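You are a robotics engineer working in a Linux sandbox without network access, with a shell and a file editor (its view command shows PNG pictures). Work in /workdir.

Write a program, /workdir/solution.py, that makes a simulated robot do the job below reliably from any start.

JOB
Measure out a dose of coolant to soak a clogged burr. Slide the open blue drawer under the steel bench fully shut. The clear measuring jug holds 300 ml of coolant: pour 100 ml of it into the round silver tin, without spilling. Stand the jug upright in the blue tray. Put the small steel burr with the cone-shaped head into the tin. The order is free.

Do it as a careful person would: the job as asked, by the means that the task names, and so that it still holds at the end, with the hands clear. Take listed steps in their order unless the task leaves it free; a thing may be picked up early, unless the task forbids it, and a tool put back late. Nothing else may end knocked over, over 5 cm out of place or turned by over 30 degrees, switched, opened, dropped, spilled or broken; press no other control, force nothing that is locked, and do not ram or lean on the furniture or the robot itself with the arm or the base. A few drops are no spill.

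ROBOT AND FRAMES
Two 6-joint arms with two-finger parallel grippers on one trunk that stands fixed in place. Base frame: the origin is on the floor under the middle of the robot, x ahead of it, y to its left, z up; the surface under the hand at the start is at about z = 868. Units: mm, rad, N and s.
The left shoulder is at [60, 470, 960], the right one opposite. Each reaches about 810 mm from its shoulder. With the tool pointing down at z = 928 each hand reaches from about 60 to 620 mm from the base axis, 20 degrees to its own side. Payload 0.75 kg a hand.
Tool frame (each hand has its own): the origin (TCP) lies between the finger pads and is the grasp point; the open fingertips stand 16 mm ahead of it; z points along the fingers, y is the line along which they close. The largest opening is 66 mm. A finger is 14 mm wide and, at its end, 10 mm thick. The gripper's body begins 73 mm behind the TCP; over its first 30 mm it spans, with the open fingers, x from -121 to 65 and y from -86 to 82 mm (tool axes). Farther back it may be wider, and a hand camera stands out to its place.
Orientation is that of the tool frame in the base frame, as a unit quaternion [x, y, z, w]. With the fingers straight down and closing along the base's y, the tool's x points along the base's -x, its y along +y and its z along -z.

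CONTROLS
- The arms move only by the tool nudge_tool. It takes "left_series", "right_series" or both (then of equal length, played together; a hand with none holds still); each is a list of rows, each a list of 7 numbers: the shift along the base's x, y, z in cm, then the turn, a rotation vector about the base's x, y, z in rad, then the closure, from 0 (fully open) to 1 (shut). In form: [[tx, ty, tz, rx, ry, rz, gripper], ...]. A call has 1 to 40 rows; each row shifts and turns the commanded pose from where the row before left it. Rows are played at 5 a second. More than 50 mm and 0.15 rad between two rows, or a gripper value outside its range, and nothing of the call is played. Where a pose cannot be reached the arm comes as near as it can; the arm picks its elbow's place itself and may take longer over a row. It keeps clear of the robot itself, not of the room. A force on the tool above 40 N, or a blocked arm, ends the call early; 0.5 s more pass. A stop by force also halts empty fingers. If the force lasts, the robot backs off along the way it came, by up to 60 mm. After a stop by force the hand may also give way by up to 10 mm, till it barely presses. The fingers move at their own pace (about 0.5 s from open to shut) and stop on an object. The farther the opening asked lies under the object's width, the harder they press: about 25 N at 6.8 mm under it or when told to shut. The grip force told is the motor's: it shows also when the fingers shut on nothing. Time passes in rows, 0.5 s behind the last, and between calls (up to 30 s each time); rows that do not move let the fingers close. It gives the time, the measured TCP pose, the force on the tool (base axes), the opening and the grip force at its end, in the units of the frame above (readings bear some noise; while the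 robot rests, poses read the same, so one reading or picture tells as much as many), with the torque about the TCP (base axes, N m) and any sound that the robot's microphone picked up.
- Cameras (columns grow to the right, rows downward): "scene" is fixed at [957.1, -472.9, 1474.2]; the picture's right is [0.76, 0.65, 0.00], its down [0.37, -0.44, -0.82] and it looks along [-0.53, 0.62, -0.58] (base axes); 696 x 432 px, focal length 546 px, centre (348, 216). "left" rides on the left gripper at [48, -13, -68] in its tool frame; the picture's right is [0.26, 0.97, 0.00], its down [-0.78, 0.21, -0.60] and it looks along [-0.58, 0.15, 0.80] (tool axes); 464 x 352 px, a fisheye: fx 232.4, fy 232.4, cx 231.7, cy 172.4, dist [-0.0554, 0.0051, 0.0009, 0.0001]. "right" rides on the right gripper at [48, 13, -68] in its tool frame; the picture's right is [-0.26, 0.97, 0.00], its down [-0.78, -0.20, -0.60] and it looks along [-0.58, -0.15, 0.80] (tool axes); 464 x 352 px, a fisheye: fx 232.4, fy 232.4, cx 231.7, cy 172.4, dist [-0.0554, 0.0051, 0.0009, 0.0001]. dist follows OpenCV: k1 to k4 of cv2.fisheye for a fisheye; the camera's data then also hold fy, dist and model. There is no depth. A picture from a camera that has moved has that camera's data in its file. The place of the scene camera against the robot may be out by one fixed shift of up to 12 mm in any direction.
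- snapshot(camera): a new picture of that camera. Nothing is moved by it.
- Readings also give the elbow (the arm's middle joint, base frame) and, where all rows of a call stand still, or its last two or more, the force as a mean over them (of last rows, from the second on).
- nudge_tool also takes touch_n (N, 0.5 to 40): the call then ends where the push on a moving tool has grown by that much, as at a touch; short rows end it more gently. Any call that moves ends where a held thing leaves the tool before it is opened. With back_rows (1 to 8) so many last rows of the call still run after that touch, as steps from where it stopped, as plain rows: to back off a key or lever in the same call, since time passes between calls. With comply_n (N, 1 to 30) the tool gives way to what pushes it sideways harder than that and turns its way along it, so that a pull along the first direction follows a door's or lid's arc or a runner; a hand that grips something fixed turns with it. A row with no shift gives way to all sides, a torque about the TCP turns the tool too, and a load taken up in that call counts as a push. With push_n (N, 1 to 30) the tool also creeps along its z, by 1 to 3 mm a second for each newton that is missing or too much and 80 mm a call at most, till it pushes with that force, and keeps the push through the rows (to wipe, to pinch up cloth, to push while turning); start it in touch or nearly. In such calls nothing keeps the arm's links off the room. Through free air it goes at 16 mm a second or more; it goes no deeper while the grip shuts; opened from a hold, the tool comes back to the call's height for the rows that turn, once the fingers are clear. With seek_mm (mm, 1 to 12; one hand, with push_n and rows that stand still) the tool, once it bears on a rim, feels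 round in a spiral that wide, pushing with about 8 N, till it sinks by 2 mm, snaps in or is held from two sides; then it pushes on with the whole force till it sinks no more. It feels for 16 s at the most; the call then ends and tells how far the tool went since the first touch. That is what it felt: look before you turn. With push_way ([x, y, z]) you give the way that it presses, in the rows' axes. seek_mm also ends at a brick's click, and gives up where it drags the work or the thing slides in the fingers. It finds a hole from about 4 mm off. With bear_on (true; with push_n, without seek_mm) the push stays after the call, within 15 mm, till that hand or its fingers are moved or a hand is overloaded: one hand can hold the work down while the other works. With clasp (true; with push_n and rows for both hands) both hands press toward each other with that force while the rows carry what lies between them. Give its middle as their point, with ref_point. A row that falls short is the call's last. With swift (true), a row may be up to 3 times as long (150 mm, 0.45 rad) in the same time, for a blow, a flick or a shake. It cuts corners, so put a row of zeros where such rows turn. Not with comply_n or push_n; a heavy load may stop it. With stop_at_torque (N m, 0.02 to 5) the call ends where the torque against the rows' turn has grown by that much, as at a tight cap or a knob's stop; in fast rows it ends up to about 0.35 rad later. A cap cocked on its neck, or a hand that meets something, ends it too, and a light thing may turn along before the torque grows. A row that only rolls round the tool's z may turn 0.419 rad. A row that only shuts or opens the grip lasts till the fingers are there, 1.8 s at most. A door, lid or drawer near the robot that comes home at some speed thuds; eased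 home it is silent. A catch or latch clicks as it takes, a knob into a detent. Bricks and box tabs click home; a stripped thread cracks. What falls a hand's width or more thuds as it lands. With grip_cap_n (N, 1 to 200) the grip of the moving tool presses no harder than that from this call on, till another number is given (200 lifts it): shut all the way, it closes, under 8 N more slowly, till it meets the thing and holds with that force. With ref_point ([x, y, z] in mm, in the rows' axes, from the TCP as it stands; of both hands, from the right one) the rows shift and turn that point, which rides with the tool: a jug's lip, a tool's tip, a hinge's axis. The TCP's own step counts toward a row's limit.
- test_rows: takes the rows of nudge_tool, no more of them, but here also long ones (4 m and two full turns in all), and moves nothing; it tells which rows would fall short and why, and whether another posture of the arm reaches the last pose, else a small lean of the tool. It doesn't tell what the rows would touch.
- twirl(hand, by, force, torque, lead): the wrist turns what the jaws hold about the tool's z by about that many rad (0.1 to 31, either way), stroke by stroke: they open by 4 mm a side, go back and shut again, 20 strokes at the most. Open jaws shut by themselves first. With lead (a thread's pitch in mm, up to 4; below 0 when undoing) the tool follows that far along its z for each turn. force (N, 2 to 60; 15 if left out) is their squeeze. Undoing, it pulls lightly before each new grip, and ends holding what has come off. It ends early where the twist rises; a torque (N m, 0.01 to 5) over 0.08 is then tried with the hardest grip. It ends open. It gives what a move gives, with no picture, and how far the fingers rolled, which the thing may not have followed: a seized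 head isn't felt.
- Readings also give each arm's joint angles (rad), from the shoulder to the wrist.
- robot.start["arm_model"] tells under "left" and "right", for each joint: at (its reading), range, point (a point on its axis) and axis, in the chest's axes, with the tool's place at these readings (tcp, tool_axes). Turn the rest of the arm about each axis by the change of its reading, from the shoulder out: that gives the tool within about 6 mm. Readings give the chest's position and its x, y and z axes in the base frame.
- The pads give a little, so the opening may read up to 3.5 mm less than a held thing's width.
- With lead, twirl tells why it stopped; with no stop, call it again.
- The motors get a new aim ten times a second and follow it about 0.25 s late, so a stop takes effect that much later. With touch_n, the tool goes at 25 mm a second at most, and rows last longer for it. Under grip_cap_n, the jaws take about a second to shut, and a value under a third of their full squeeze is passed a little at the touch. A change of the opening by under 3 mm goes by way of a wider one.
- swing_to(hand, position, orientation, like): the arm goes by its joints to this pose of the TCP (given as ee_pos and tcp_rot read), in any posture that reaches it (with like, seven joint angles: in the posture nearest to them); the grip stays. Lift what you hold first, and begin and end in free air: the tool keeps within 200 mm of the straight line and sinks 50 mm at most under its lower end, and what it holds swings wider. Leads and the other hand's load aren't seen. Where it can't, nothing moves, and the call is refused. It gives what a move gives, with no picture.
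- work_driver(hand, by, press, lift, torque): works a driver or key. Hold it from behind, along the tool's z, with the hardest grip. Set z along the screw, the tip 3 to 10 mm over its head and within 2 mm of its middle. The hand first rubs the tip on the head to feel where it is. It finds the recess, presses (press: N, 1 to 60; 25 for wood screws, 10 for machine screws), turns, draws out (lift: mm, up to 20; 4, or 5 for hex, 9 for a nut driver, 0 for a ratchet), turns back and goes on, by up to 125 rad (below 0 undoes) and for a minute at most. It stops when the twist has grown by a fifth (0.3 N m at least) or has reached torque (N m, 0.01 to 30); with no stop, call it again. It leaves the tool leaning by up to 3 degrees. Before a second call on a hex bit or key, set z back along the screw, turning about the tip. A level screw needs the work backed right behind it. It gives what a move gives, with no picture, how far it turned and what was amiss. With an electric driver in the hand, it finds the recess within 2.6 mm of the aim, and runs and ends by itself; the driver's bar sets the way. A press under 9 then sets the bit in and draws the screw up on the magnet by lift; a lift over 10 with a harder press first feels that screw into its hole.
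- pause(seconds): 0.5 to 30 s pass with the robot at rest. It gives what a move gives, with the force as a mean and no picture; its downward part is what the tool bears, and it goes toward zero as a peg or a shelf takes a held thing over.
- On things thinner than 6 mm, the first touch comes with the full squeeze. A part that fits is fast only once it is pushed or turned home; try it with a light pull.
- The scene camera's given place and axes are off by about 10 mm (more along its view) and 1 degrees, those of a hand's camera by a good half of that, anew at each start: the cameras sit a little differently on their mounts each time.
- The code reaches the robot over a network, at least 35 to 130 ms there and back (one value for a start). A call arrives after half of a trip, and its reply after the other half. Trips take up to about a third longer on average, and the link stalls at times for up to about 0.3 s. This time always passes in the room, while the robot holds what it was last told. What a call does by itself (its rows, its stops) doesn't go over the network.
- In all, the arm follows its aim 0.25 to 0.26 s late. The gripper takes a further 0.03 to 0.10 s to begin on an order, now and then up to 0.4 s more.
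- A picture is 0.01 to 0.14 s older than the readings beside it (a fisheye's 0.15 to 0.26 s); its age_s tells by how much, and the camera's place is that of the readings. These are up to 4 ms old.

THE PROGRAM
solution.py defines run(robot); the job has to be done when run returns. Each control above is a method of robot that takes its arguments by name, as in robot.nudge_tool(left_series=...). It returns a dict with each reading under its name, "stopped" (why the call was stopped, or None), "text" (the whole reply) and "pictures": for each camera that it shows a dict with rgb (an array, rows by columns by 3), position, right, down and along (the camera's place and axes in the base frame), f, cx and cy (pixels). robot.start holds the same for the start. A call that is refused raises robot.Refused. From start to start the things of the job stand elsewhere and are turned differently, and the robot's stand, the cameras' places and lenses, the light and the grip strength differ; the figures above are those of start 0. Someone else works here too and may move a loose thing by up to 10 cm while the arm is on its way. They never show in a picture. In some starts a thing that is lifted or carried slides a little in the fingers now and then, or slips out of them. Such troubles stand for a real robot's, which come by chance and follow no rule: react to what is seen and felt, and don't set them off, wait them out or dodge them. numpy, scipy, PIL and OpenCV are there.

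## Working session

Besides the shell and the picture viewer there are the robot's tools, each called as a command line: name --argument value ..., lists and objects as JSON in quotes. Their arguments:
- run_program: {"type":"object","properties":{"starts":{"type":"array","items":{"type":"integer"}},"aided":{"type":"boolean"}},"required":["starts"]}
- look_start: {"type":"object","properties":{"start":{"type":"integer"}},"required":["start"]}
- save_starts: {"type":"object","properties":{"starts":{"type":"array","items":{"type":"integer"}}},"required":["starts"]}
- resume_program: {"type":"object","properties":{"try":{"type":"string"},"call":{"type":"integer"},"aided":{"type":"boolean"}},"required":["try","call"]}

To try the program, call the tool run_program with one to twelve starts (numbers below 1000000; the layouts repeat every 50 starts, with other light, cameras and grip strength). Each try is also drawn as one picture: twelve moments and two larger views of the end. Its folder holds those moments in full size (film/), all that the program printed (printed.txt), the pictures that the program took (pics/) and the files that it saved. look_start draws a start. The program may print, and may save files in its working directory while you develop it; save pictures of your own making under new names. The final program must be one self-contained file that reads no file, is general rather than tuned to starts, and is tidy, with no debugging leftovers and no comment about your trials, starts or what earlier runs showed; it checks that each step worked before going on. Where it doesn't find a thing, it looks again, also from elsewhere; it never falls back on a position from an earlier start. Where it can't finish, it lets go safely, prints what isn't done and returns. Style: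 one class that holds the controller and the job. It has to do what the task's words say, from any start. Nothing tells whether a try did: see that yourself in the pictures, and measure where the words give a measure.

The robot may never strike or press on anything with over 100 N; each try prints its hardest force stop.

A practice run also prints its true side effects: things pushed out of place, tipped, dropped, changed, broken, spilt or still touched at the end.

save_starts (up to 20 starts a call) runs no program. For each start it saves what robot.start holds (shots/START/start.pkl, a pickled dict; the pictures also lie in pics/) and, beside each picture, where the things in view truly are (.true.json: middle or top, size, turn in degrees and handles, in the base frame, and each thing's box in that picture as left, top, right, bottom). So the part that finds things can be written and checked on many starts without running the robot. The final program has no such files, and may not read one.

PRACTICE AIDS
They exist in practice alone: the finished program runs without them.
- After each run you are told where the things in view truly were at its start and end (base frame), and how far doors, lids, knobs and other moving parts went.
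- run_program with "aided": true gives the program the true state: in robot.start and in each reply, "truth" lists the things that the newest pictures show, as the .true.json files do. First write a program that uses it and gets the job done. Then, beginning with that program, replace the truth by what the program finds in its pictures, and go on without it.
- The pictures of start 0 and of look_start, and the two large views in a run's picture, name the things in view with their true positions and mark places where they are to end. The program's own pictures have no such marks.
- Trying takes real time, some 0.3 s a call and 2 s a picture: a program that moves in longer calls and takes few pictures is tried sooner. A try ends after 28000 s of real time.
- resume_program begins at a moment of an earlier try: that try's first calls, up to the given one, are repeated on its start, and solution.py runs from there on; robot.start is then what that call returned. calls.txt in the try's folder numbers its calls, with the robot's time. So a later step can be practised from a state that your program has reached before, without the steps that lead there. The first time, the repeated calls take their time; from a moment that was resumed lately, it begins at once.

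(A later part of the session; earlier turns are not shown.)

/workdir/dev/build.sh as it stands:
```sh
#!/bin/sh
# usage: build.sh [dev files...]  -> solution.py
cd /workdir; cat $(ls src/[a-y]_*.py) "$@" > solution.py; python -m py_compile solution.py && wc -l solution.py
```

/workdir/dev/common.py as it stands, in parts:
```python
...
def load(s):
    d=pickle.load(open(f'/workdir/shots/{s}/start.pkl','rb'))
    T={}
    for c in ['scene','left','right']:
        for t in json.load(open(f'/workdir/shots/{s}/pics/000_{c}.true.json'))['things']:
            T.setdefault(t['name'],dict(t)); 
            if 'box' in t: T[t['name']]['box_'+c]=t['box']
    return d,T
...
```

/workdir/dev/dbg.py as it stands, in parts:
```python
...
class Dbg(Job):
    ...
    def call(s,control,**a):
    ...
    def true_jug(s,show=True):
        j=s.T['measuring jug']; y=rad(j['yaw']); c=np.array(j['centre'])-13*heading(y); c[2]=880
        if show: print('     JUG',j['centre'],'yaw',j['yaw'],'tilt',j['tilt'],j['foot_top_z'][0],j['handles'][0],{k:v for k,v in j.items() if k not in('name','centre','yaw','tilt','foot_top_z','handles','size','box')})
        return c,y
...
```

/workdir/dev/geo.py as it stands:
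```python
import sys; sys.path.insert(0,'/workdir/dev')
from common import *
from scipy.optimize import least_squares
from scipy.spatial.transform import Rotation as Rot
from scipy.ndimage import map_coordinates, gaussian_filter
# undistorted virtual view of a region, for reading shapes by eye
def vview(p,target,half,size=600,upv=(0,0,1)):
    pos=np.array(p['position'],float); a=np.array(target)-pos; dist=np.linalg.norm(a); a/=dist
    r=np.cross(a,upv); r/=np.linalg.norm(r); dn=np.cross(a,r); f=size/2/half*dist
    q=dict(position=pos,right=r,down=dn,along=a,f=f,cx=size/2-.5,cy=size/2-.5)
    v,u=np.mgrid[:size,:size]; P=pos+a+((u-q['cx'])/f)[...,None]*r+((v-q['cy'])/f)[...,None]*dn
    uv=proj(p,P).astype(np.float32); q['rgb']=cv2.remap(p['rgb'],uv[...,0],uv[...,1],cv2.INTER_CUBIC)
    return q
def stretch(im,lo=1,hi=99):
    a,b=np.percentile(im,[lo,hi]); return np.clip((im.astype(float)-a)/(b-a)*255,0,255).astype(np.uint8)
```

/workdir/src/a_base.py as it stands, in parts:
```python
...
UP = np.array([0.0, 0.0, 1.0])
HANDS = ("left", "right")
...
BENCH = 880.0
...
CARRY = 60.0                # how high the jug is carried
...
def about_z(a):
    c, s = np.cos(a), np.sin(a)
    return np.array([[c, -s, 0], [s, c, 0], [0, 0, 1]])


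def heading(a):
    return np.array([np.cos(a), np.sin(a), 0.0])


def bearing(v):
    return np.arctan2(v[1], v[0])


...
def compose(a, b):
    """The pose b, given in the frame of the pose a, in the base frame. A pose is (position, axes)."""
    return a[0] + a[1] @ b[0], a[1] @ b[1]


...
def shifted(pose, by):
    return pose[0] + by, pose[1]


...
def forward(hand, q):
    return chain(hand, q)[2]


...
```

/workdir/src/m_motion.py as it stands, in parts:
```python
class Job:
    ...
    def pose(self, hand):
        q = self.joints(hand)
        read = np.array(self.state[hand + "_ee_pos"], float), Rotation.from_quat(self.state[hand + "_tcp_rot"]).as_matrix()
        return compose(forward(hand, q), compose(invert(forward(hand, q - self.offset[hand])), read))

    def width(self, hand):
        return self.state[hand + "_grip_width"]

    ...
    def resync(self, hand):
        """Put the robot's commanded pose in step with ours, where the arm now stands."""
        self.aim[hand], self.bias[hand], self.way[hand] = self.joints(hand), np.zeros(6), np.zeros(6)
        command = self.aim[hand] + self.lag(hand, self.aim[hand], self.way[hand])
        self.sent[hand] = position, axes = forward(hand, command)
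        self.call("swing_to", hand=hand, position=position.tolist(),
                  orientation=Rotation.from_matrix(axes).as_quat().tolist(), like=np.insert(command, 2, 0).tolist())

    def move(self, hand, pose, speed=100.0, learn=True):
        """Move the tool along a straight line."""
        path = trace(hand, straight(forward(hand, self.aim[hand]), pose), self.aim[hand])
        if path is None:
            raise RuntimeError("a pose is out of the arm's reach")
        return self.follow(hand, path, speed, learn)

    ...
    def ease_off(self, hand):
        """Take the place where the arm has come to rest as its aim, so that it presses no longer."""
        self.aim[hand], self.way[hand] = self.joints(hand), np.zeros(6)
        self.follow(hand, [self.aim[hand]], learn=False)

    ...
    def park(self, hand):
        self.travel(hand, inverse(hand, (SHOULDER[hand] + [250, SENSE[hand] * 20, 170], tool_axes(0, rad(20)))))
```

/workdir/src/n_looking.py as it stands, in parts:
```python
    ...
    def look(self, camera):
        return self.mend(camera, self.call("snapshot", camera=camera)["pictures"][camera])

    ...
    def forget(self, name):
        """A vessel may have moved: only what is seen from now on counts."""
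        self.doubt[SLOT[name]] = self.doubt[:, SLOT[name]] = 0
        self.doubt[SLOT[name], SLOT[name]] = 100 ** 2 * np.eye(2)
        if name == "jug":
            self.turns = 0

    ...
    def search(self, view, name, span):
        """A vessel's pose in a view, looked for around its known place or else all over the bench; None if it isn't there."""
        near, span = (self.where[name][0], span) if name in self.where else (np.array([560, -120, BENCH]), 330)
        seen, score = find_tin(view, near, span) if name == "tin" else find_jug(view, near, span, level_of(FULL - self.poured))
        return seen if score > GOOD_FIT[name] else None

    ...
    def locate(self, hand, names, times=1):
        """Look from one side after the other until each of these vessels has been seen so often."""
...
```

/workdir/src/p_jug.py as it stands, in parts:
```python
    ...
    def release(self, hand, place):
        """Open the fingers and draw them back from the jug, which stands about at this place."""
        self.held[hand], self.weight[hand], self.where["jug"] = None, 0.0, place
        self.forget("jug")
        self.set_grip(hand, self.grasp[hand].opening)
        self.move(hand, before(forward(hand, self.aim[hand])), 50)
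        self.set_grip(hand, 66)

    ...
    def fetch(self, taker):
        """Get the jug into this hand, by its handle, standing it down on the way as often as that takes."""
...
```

run_program --starts '[7,57,107,157]' --aided true

```text
start 7: the program ran to its end; ended at 146 s after 114 calls; force stops 0; side effects: jug tipped; spilled 294 ml or g; something was spilt; picture: runs/021_start7/film.png
truly, at the start (base frame, mm): left bench drawer middle [441.0, 200.0, 780.0], slid to 60.0 (shut 0.0, open 360.0); measuring jug middle [564.0, -36.0, 952.0], turned -167.0 degrees; offcut tin middle [492.0, -226.0, 905.0], turned -5.0 degrees; raw tray top [584.0, 293.0, 884.0], turned -86.0 degrees; cone burr middle [463.0, -300.0, 885.0], turned -90.0 degrees; hex key middle [390.0, 70.0, 751.0], turned -90.0 degrees; blue parts tray middle [584.0, 293.0, 900.0], turned -86.0 degrees
truly, at the end (base frame, mm): left bench drawer middle [441.0, 200.0, 780.0], slid to 60.0 (shut 0.0, open 360.0); measuring jug middle [746.0, 71.0, 931.0], turned 69.0 degrees; offcut tin middle [492.0, -226.0, 905.0], turned -5.0 degrees; raw tray top [582.0, 316.0, 884.0], turned -83.0 degrees; cone burr middle [463.0, -300.0, 885.0], turned -90.0 degrees; blue parts tray middle [582.0, 316.0, 900.0], turned -83.0 degrees
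truly, parts that move: left bench drawer slides from 0 (shut) to 360 (open) mm: 60 at the start, 60 to 60 on the way, 60 at the end
Traceback (most recent call last):
  File "solution.py", line 1516, in run
    try: experiment(d)
         ~~~~~~~~~~^^^
  File "solution.py", line 1531, in experiment
    d.fetch(h); m0=rel('lifted'); base=forward(h,d.aim[h]); big=False
    ~~~~~~~^^^
  File "solution.py", line 1339, in fetch
    self.locate(taker, ("jug", "tin"))
    ~~~~~~~~~~~^^^^^^^^^^^^^^^^^^^^^^^
  File "solution.py", line 1008, in locate
    raise RuntimeError("could not make out the " + " and the ".join(names))
RuntimeError: could not make out the jug and the tin

start 57: the program ran to its end; ended at 268 s after 235 calls; force stops 20, the hardest at 40 N; side effects: jug is still touched; picture: runs/021_start57/film.png
truly, at the start (base frame, mm): left bench drawer middle [441.0, 200.0, 780.0], slid to 60.0 (shut 0.0, open 360.0); measuring jug middle [564.0, -36.0, 952.0], turned -167.0 degrees; offcut tin middle [492.0, -226.0, 905.0], turned -5.0 degrees; raw tray top [584.0, 293.0, 884.0], turned -86.0 degrees; cone burr middle [463.0, -300.0, 885.0], turned -90.0 degrees; hex key middle [390.0, 70.0, 751.0], turned -90.0 degrees; blue parts tray middle [584.0, 293.0, 900.0], turned -86.0 degrees; index card middle [665.0, -220.0, 881.0], turned -96.0 degrees
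truly, at the end (base frame, mm): left bench drawer middle [441.0, 200.0, 780.0], slid to 60.0 (shut 0.0, open 360.0); measuring jug middle [586.0, 33.0, 1256.0], turned -168.0 degrees; offcut tin middle [492.0, -226.0, 905.0], turned -5.0 degrees; raw tray top [584.0, 293.0, 884.0], turned -86.0 degrees; cone burr middle [463.0, -300.0, 885.0], turned -90.0 degrees; blue parts tray middle [584.0, 293.0, 900.0], turned -86.0 degrees; index card middle [665.0, -220.0, 881.0], turned -96.0 degrees
truly, parts that move: left bench drawer slides from 0 (shut) to 360 (open) mm: 60 at the start, 60 to 60 on the way, 60 at the end
right hand): the force on the tool passed its limit at 40 N (the readings are from after the stop); the commanded pose is now the measured one
STOPPED 206 nudge_tool stopped in row 8 (right hand): the force on the tool passed its limit at 40 N (the readings are from after the stop); the commanded pose is now the measured one
STOPPED 209 nudge_tool stopped in row 12 (right hand): the force on the tool passed its limit at 40 N (the readings are from after the stop); the commanded pose is now the measured one
STOPPED 212 nudge_tool stopped in row 10 (right hand): the force on the tool passed its limit at 40 N (the readings are from after the stop); the commanded pose is now the measured one
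STOPPED 215 nudge_tool stopped in row 12 (right hand): the force on the tool passed its limit at 40 N (the readings are from after the stop); the commanded pose is now the measured one
STOPPED 218 nudge_tool stopped in row 6 (right hand): the force on the tool passed its limit at 40 N (the readings are from after the stop); the commanded pose is now the measured one
STOPPED 221 nudge_tool stopped in row 11 (right hand): the force on the tool passed its limit at 40 N (the readings are from after the stop); the commanded pose is now the measured one
STOPPED 224 nudge_tool stopped in row 13 (right hand): the force on the tool passed its limit at 40 N (the readings are from after the stop); the commanded pose is now the measured one
STOPPED 227 nudge_tool stopped in row 9 (right hand): the force on the tool passed its limit at 40 N (the readings are from after the stop); the commanded pose is now the measured one
STOPPED 230 nudge_tool stopped in row 4 (right hand): the force on the tool passed its limit at 40 N (the readings are from after the stop); the commanded pose is now the measured one
STOPPED 233 nudge_tool stopped in row 9 (right hand): the force on the tool passed its limit at 40 N (the readings are from after the stop); the commanded pose is now the measured one
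Traceback (most recent call last):
  File "solution.py", line 1516, in run
    try: experiment(d)
         ~~~~~~~~~~^^^
  File "solution.py", line 1542, in experiment
    else: d.put_jug(h,place)
          ~~~~~~~~~^^^^^^^^^
  File "solution.py", line 1313, in put_jug
    self.move(hand, shifted(tool, 30 * UP), 40)
    ~~~~~~~~~^^^^^^^^^^^^^^^^^^^^^^^^^^^^^^^^^^
  File "solution.py", line 803, in move
    raise RuntimeError("a pose is out of the arm's reach")
RuntimeError: a pose is out of the arm's reach

start 107: the program ran to its end; ended at 322 s after 299 calls; force stops 1, the hardest at 40 N; side effects: none; picture: runs/021_start107/film.png
truly, at the start (base frame, mm): left bench drawer middle [441.0, 200.0, 780.0], slid to 60.0 (shut 0.0, open 360.0); measuring jug middle [564.0, -36.0, 952.0], turned -167.0 degrees; offcut tin middle [492.0, -226.0, 905.0], turned -5.0 degrees; raw tray top [584.0, 293.0, 884.0], turned -87.0 degrees; cone burr middle [463.0, -300.0, 885.0], turned -90.0 degrees; hex key middle [390.0, 70.0, 751.0], turned -90.0 degrees; blue parts tray middle [584.0, 293.0, 900.0], turned -87.0 degrees
truly, at the end (base frame, mm): left bench drawer middle [441.0, 200.0, 780.0], slid to 60.0 (shut 0.0, open 360.0); measuring jug middle [573.0, -67.0, 952.0], turned -167.0 degrees; offcut tin middle [492.0, -226.0, 905.0], turned -5.0 degrees; raw tray top [584.0, 293.0, 884.0], turned -87.0 degrees; cone burr middle [463.0, -300.0, 885.0], turned -90.0 degrees; index card middle [665.0, -220.0, 881.0], turned -96.0 degrees; hex key middle [390.0, 70.0, 751.0], turned -90.0 degrees; blue parts tray middle [584.0, 293.0, 900.0], turned -87.0 degrees; plug gauge middle [670.0, -475.0, 887.0], turned -70.0 degrees
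truly, parts that move: left bench drawer slides from 0 (shut) to 360 (open) mm: 60 at the start, 60 to 60 on the way, 60 at the end
STOPPED 64 nudge_tool stopped in row 2 (right hand): the force on the tool passed its limit at 40 N (the readings are from after the stop); the commanded pose is now the measured one

start 157: the program ran to its end; ended at 311 s after 301 calls; force stops 3, the hardest at 40 N; side effects: none; picture: runs/021_start157/film.png
truly, at the start (base frame, mm): left bench drawer middle [441.0, 200.0, 780.0], slid to 60.0 (shut 0.0, open 360.0); measuring jug middle [564.0, -36.0, 952.0], turned -167.0 degrees; offcut tin middle [492.0, -226.0, 905.0], turned -5.0 degrees; raw tray top [584.0, 293.0, 884.0], turned -87.0 degrees; cone burr middle [463.0, -300.0, 885.0], turned -90.0 degrees; hex key middle [390.0, 70.0, 751.0], turned -90.0 degrees; blue parts tray middle [584.0, 293.0, 900.0], turned -87.0 degrees; index card middle [665.0, -220.0, 881.0], turned -96.0 degrees
truly, at the end (base frame, mm): left bench drawer middle [441.0, 200.0, 780.0], slid to 60.0 (shut 0.0, open 360.0); measuring jug middle [559.0, -56.0, 952.0], turned -167.0 degrees; offcut tin middle [492.0, -226.0, 905.0], turned -5.0 degrees; raw tray top [584.0, 293.0, 884.0], turned -87.0 degrees; cone burr middle [463.0, -300.0, 885.0], turned -90.0 degrees; index card middle [665.0, -220.0, 881.0], turned -96.0 degrees; hex key middle [390.0, 70.0, 751.0], turned -90.0 degrees; blue parts tray middle [584.0, 293.0, 900.0], turned -87.0 degrees
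truly, parts that move: left bench drawer slides from 0 (shut) to 360 (open) mm: 60 at the start, 60 to 60 on the way, 60 at the end
STOPPED 32 nudge_tool stopped in row 3 (right hand): the force on the tool passed its limit at 40 N (the readings are from after the stop); the commanded pose is now the measured one
STOPPED 35 nudge_tool stopped in row 3 (right hand): the force on the tool passed its limit at 40 N (the readings are from after the stop); the commanded pose is now the measured one
STOPPED 62 nudge_tool stopped in row 3 (right hand): the force on the tool passed its limit at 40 N (the readings are from after the stop); the commanded pose is now the measured one
```

```bash
cd /workdir; for s in 7 57 107 157; do echo == $s; awk '{k=$4$5$6$7$8; print}' runs/021_start$s/trace.txt | cut -c1-130 | python3 -c "
import sys,re
last=None;n=0
for l in sys.stdin:
    m=re.search(r'rel \[(.*?)\] tilt (\d+)',l); v=[float(x) for x in m.group(1).split()]
    if last is None or 'lifted' in l or 'after' in l or max(abs(a-b) for a,b in zip(v,last))>4: print(('(%d same) '%n if n else '')+l.strip()); last=v;n=0
    else: n+=1
print('(%d same)'%n)
"; done; head -c 1500 runs/021_start57/printed.txt
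```

```text
== 7
25  36.4 lifted rel [ -0.   6. -62.] tilt 3 foot 878.0 w 22.3 gf 20.0 Fz -14.3 M [0.14, -0.01, 0.31]
(3 same) 33  42.2 mv rel [ -5.   6. -60.] tilt 1 foot 880.0 w 22.3 gf 20.0 Fz -3.5 M [0.18, -0.29, 0.22]
(20 same)
== 57
21  33.6 lifted rel [ 2.  4. -7.] tilt 1 foot 942.0 w 22.1 gf 20.5 Fz -14.0 M [0.11, 0.03, 0.31]
(24 same) 100 119.0 lifted rel [  1.   6. -13.] tilt 5 foot 928.0 w 21.9 gf 21.2 Fz -14.2 M [0.11, 0.04, 0.28]
(20 same) 172 192.6 lifted rel [ 2.  5. -4.] tilt 1 foot 945.0 w 21.7 gf 20.8 Fz -12.4 M [0.26, 0.18, 0.25]
(24 same)
== 107
23  36.7 lifted rel [-1.  7. -3.] tilt 1 foot 941.0 w 21.9 gf 31.8 Fz -14.3 M [0.11, 0.08, 0.3]
(2 same) 29  41.6 mv rel [-1.  6. -8.] tilt 4 foot 926.0 w 21.4 gf 32.0 Fz -7.2 M [0.22, 0.21, 0.25]
(21 same) 99 120.3 lifted rel [-0.  5. -1.] tilt 0 foot 942.0 w 21.9 gf 32.0 Fz -13.8 M [0.13, 0.07, 0.3]
(12 same) 125 139.0 mv rel [-1.  6. -7.] tilt 4 foot 928.0 w 21.6 gf 31.7 Fz -7.1 M [0.17, 0.2, 0.28]
(7 same) 164 186.9 lifted rel [ -0.   6. -10.] tilt 5 foot 926.0 w 21.7 gf 31.9 Fz -14.4 M [0.13, 0.04, 0.29]
(24 same) 245 277.0 lifted rel [-0.  8. -3.] tilt 0 foot 937.0 w 22.0 gf 31.8 Fz -13.1 M [0.16, 0.06, 0.27]
(20 same)
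== 157
21  34.1 lifted rel [ 0.  5. -5.] tilt 3 foot 933.0 w 21.8 gf 29.6 Fz -13.6 M [0.13, 0.05, 0.33]
(8 same) 41  48.8 mv rel [  0.   5. -11.] tilt 7 foot 918.0 w 21.8 gf 30.1 Fz -6.0 M [-0.4, 0.32, -0.35]
(15 same) 99 120.1 lifted rel [0. 5. 1.] tilt 1 foot 941.0 w 22.1 gf 29.9 Fz -15.5 M [0.14, 0.06, 0.28]
(12 same) 125 137.6 mv rel [-1.  5. -7.] tilt 6 foot 921.0 w 21.8 gf 30.2 Fz -6.7 M [0.22, 0.21, 0.32]
(7 same) 168 186.0 lifted rel [ 0.  4. -2.] tilt 1 foot 941.0 w 21.8 gf 29.8 Fz -13.5 M [0.13, 0.11, 0.28]
(5 same) 180 194.9 mv rel [  0.   5. -10.] tilt 5 foot 922.0 w 21.7 gf 30.1 Fz -4.2 M [-0.42, 0.33, -0.35]
(18 same) 246 266.9 lifted rel [ 1.  6. -6.] tilt 4 foot 930.0 w 21.8 gf 29.9 Fz -14.0 M [0.12, 0.06, 0.28]
(7 same) 262 277.8 mv rel [  0.   5. -12.] tilt 7 foot 917.0 w 21.8 gf 30.0 Fz -6.8 M [-0.1, 0.27, -0.03]
(12 same)
STOPPED 32 nudge_tool stopped in row 3 (right hand): the force on the tool passed its limit at 40 N (the readings are from after the stop); the commanded pose is now the measured one
STOPPED 61 nudge_tool stopped in row 3 (right hand): the force on the tool passed its limit at 40 N (the readings are from after the stop); the commanded pose is now the measured one
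STOPPED 64 nudge_tool stopped in row 3 (right hand): the force on the tool passed its limit at 40 N (the readings are from after the stop); the commanded pose is now the measured one
STOPPED 111 nudge_tool stopped in row 3 (right hand): the force on the tool passed its limit at 40 N (the readings are from after the stop); the commanded pose is now the measured one
STOPPED 114 nudge_tool stopped in row 4 (right hand): the force on the tool passed its limit at 40 N (the readings are from after the stop); the commanded pose is now the measured one
STOPPED 183 nudge_tool stopped in row 8 (right hand): the force on the tool passed its limit at 40 N (the readings are from after the stop); the commanded pose is now the measured one
STOPPED 186 nudge_tool stopped in row 9 (right hand): the force on the tool passed its limit at 40 N (the readings are from after the stop); the commanded pose is now the measured one
STOPPED 189 nudge_tool stopped in row 11 (right hand): the force on the tool passed its limit at 40 N (the readings are from after the stop); the commanded pose is now the measured one
STOPPED 192 nudge_tool stopped
```

```bash
cd /workdir; cat > dev/x12.py <<'EOF'
def experiment(d):
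    global CARRY
    h='right'; out=open('trace.txt','w'); CARRY=15.0
    def say(*a): print('%3d %5.1f'%(d.ncall,d.state['time']),*a,file=out,flush=True)
    d.where['tin']=(np.array(d.T['offcut tin']['centre'])-25*UP,np.eye(3)); c,y=d.true_jug(False); d.where['jug']=(c,about_z(y))
    for k in HANDS: d.resync(k)
    d.forget('jug'); d.forget('tin')
    d.park('left'); d.locate(h,('jug','tin'),2)
    d.see_hold=lambda hand:False
    def rel(tag):
        d.look(h); j=d.T['measuring jug']; p,R=d.pose(h); e=compose((p,R),d.grasp[h].held); e=compose(e,(np.array([13,0,72.5]),np.eye(3)))
        m=(np.array(j['centre'])-e[0])@e[1]
        say(tag,'rel',m.round(),'tilt',j['tilt'],'foot',j['foot_top_z'][0],'w',d.width(h),'gf',d.state[h+'_gripper_force'],'hz %.0f'%p[2],'q3 %.0f'%np.degrees(d.aim[h][2])); return m
    for cycle in range(5):
        d.fetch(h); m0=rel('lifted'); base=forward(h,d.aim[h]); u=-heading(d.aim[h][0]); z=0
        seq=[(0,15),(0,30),(0,45)]+[(r,45) for r in (12,24,36,24,12,0)]*2
        for i,(r,z) in enumerate(seq):
            d.move(h,shifted(base,r*u+z*UP),50); m=rel('mv')
            if d.width(h)<10: break
            if m[2]<-22:
                for k in range(4): d.call('pause',seconds=0.5); m=rel('after')
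                if m[2]>-60:
                    d.move(h,shifted(base,r*u+(z+15)*UP),50); m=rel('higher'); d.call('pause',seconds=1); m=rel('higher')
                break
        p,R=compose(d.pose(h),d.held[h]); place=(np.array([*p[:2],BENCH]),about_z(bearing(R[:,0])))
        tool=forward(h,d.aim[h]); foot=d.T['measuring jug']['foot_top_z'][0]
        d.move(h,shifted(tool,-max(0,foot-880+3)*UP),30); d.weight[h]=0.0; d.ease_off(h); d.release(h,place)
EOF
dev/build.sh dev/dbg.py dev/x12.py; cat > dev/slides.py <<'EOF'
import sys,re
for f in sys.argv[1:]:
  print('==',f); last=None;n=0
  for l in open(f):
    m=re.search(r'rel \[(.*?)\] tilt (\d+)',l); v=[float(x) for x in m.group(1).split()]
    if last is None or 'lifted' in l or 'after' in l or 'higher' in l or max(abs(a-b) for a,b in zip(v,last))>3: print(('(%d same) '%n if n else '')+l.strip()); last=v;n=0
    else: n+=1
  print('(%d same)'%n)
EOF
```

```text
1545 solution.py
```

run_program --starts '[7,5,55,105,155,205]' --aided true

```text
start 7: the program ran to its end; ended at 256 s after 257 calls; force stops 8, the hardest at 40 N; side effects: none; picture: runs/022_start7/film.png
truly, at the start (base frame, mm): left bench drawer middle [441.0, 200.0, 780.0], slid to 60.0 (shut 0.0, open 360.0); measuring jug middle [564.0, -36.0, 952.0], turned -167.0 degrees; offcut tin middle [492.0, -226.0, 905.0], turned -5.0 degrees; raw tray top [584.0, 293.0, 884.0], turned -86.0 degrees; cone burr middle [463.0, -300.0, 885.0], turned -90.0 degrees; hex key middle [390.0, 70.0, 751.0], turned -90.0 degrees; blue parts tray middle [584.0, 293.0, 900.0], turned -86.0 degrees
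truly, at the end (base frame, mm): left bench drawer middle [441.0, 200.0, 780.0], slid to 60.0 (shut 0.0, open 360.0); measuring jug middle [598.0, -25.0, 952.0], turned -165.0 degrees; offcut tin middle [492.0, -226.0, 905.0], turned -5.0 degrees; raw tray top [584.0, 293.0, 884.0], turned -86.0 degrees; cone burr middle [463.0, -300.0, 885.0], turned -90.0 degrees; index card middle [665.0, -220.0, 881.0], turned -96.0 degrees; hex key middle [390.0, 70.0, 751.0], turned -90.0 degrees; blue parts tray middle [584.0, 293.0, 900.0], turned -86.0 degrees
truly, parts that move: left bench drawer slides from 0 (shut) to 360 (open) mm: 60 at the start, 60 to 60 on the way, 60 at the end
STOPPED 184 nudge_tool stopped in row 3 (right hand): the force on the tool passed its limit at 40 N (the readings are from after the stop); the commanded pose is now the measured one
STOPPED 218 nudge_tool stopped in row 2 (right hand): the force on the tool passed its limit at 40 N (the readings are from after the stop); the commanded pose is now the measured one
STOPPED 221 nudge_tool stopped in row 7 (right hand): the force on the tool passed its limit at 40 N (the readings are from after the stop); the commanded pose is now the measured one
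STOPPED 224 nudge_tool stopped in row 4 (right hand): the force on the tool passed its limit at 40 N (the readings are from after the stop); the commanded pose is now the measured one
STOPPED 227 nudge_tool stopped in row 4 (right hand): the force on the tool passed its limit at 40 N (the readings are from after the stop); the commanded pose is now the measured one
STOPPED 230 nudge_tool stopped in row 5 (right hand): the force on the tool passed its limit at 40 N (the readings are from after the stop); the commanded pose is now the measured one
STOPPED 239 nudge_tool stopped in row 3 (right hand): the force on the tool passed its limit at 40 N (the readings are from after the stop); the commanded pose is now the measured one
STOPPED 242 nudge_tool stopped in row 4 (right hand): the force on the tool passed its limit at 40 N (the readings are from after the stop); the commanded pose is now the measured one

start 5: the program ran to its end; ended at 264 s after 263 calls; force stops 0; side effects: none; picture: runs/022_start5/film.png
truly, at the start (base frame, mm): left bench drawer middle [491.0, 200.0, 780.0], slid to 60.0 (shut 0.0, open 360.0); measuring jug middle [522.0, -53.0, 952.0], turned -163.0 degrees; offcut tin middle [467.0, -219.0, 905.0], turned -147.0 degrees; raw tray top [609.0, 274.0, 884.0], turned -148.0 degrees; cone burr middle [513.0, -300.0, 885.0], turned -90.0 degrees; hex key middle [440.0, 70.0, 751.0], turned -90.0 degrees
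truly, at the end (base frame, mm): left bench drawer middle [491.0, 200.0, 780.0], slid to 60.0 (shut 0.0, open 360.0); measuring jug middle [557.0, -37.0, 952.0], turned -161.0 degrees; offcut tin middle [467.0, -219.0, 905.0], turned -147.0 degrees; raw tray top [609.0, 274.0, 884.0], turned -148.0 degrees; hex key middle [440.0, 70.0, 751.0], turned -90.0 degrees; index card middle [715.0, -220.0, 881.0], turned -96.0 degrees; spanner middle [550.0, 180.0, 754.0], turned 6.0 degrees; blue parts tray middle [609.0, 274.0, 900.0], turned -148.0 degrees
truly, parts that move: left bench drawer slides from 0 (shut) to 360 (open) mm: 60 at the start, 60 to 60 on the way, 60 at the end

start 55: the program ran to its end; ended at 252 s after 262 calls; force stops 0; side effects: none; picture: runs/022_start55/film.png
truly, at the start (base frame, mm): left bench drawer middle [491.0, 200.0, 780.0], slid to 60.0 (shut 0.0, open 360.0); measuring jug middle [522.0, -53.0, 952.0], turned -163.0 degrees; offcut tin middle [467.0, -219.0, 905.0], turned -147.0 degrees; raw tray top [609.0, 274.0, 884.0], turned -148.0 degrees; cone burr middle [513.0, -300.0, 885.0], turned -90.0 degrees; hex key middle [440.0, 70.0, 751.0], turned -90.0 degrees
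truly, at the end (base frame, mm): left bench drawer middle [491.0, 200.0, 780.0], slid to 60.0 (shut 0.0, open 360.0); measuring jug middle [560.0, -48.0, 952.0], turned -165.0 degrees; offcut tin middle [467.0, -219.0, 905.0], turned -147.0 degrees; raw tray top [609.0, 274.0, 884.0], turned -148.0 degrees; cone burr middle [513.0, -300.0, 885.0], turned -90.0 degrees; hex key middle [440.0, 70.0, 751.0], turned -90.0 degrees; index card middle [715.0, -220.0, 881.0], turned -96.0 degrees; spanner middle [550.0, 180.0, 754.0], turned 6.0 degrees; blue parts tray middle [609.0, 274.0, 900.0], turned -148.0 degrees
truly, parts that move: left bench drawer slides from 0 (shut) to 360 (open) mm: 60 at the start, 60 to 60 on the way, 60 at the end

start 105: the program ran to its end; ended at 273 s after 265 calls; force stops 0; side effects: none; picture: runs/022_start105/film.png
truly, at the start (base frame, mm): left bench drawer middle [491.0, 200.0, 780.0], slid to 60.0 (shut 0.0, open 360.0); measuring jug middle [522.0, -53.0, 952.0], turned -163.0 degrees; offcut tin middle [467.0, -219.0, 905.0], turned -147.0 degrees; raw tray top [609.0, 274.0, 884.0], turned -148.0 degrees; cone burr middle [513.0, -300.0, 885.0], turned -90.0 degrees; hex key middle [440.0, 70.0, 751.0], turned -90.0 degrees
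truly, at the end (base frame, mm): left bench drawer middle [491.0, 200.0, 780.0], slid to 60.0 (shut 0.0, open 360.0); measuring jug middle [557.0, -37.0, 952.0], turned -156.0 degrees; offcut tin middle [467.0, -219.0, 905.0], turned -147.0 degrees; raw tray top [609.0, 274.0, 884.0], turned -148.0 degrees; hex key middle [440.0, 70.0, 751.0], turned -90.0 degrees; index card middle [715.0, -220.0, 881.0], turned -96.0 degrees; spanner middle [550.0, 180.0, 754.0], turned 6.0 degrees; blue parts tray middle [609.0, 274.0, 900.0], turned -148.0 degrees
truly, parts that move: left bench drawer slides from 0 (shut) to 360 (open) mm: 60 at the start, 60 to 60 on the way, 60 at the end

start 155: the program ran to its end; ended at 248 s after 255 calls; force stops 0; side effects: none; picture: runs/022_start155/film.png
truly, at the start (base frame, mm): left bench drawer middle [491.0, 200.0, 780.0], slid to 60.0 (shut 0.0, open 360.0); measuring jug middle [522.0, -53.0, 952.0], turned -163.0 degrees; offcut tin middle [467.0, -219.0, 905.0], turned -147.0 degrees; raw tray top [609.0, 274.0, 884.0], turned -148.0 degrees; cone burr middle [513.0, -300.0, 885.0], turned -90.0 degrees; hex key middle [440.0, 70.0, 751.0], turned -90.0 degrees
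truly, at the end (base frame, mm): left bench drawer middle [491.0, 200.0, 780.0], slid to 60.0 (shut 0.0, open 360.0); measuring jug middle [563.0, -39.0, 952.0], turned -159.0 degrees; offcut tin middle [467.0, -219.0, 905.0], turned -147.0 degrees; raw tray top [609.0, 274.0, 884.0], turned -148.0 degrees; cone burr middle [513.0, -300.0, 885.0], turned -90.0 degrees; hex key middle [440.0, 70.0, 751.0], turned -90.0 degrees; index card middle [715.0, -220.0, 881.0], turned -96.0 degrees; spanner middle [550.0, 180.0, 754.0], turned 6.0 degrees; blue parts tray middle [609.0, 274.0, 900.0], turned -148.0 degrees
truly, parts that move: left bench drawer slides from 0 (shut) to 360 (open) mm: 60 at the start, 60 to 60 on the way, 60 at the end

start 205: the program ran to its end; ended at 247 s after 254 calls; force stops 0; side effects: none; picture: runs/022_start205/film.png
truly, at the start (base frame, mm): left bench drawer middle [491.0, 200.0, 780.0], slid to 60.0 (shut 0.0, open 360.0); measuring jug middle [522.0, -53.0, 952.0], turned -163.0 degrees; offcut tin middle [467.0, -219.0, 905.0], turned -147.0 degrees; raw tray top [609.0, 274.0, 884.0], turned -148.0 degrees; cone burr middle [513.0, -300.0, 885.0], turned -90.0 degrees; hex key middle [440.0, 70.0, 751.0], turned -90.0 degrees
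truly, at the end (base frame, mm): left bench drawer middle [491.0, 200.0, 780.0], slid to 60.0 (shut 0.0, open 360.0); measuring jug middle [562.0, -45.0, 952.0], turned -163.0 degrees; offcut tin middle [467.0, -219.0, 905.0], turned -147.0 degrees; raw tray top [609.0, 274.0, 884.0], turned -148.0 degrees; hex key middle [440.0, 70.0, 751.0], turned -90.0 degrees; index card middle [715.0, -220.0, 881.0], turned -96.0 degrees; spanner middle [550.0, 180.0, 754.0], turned 6.0 degrees; blue parts tray middle [609.0, 274.0, 900.0], turned -148.0 degrees
truly, parts that move: left bench drawer slides from 0 (shut) to 360 (open) mm: 60 at the start, 60 to 60 on the way, 60 at the end
```

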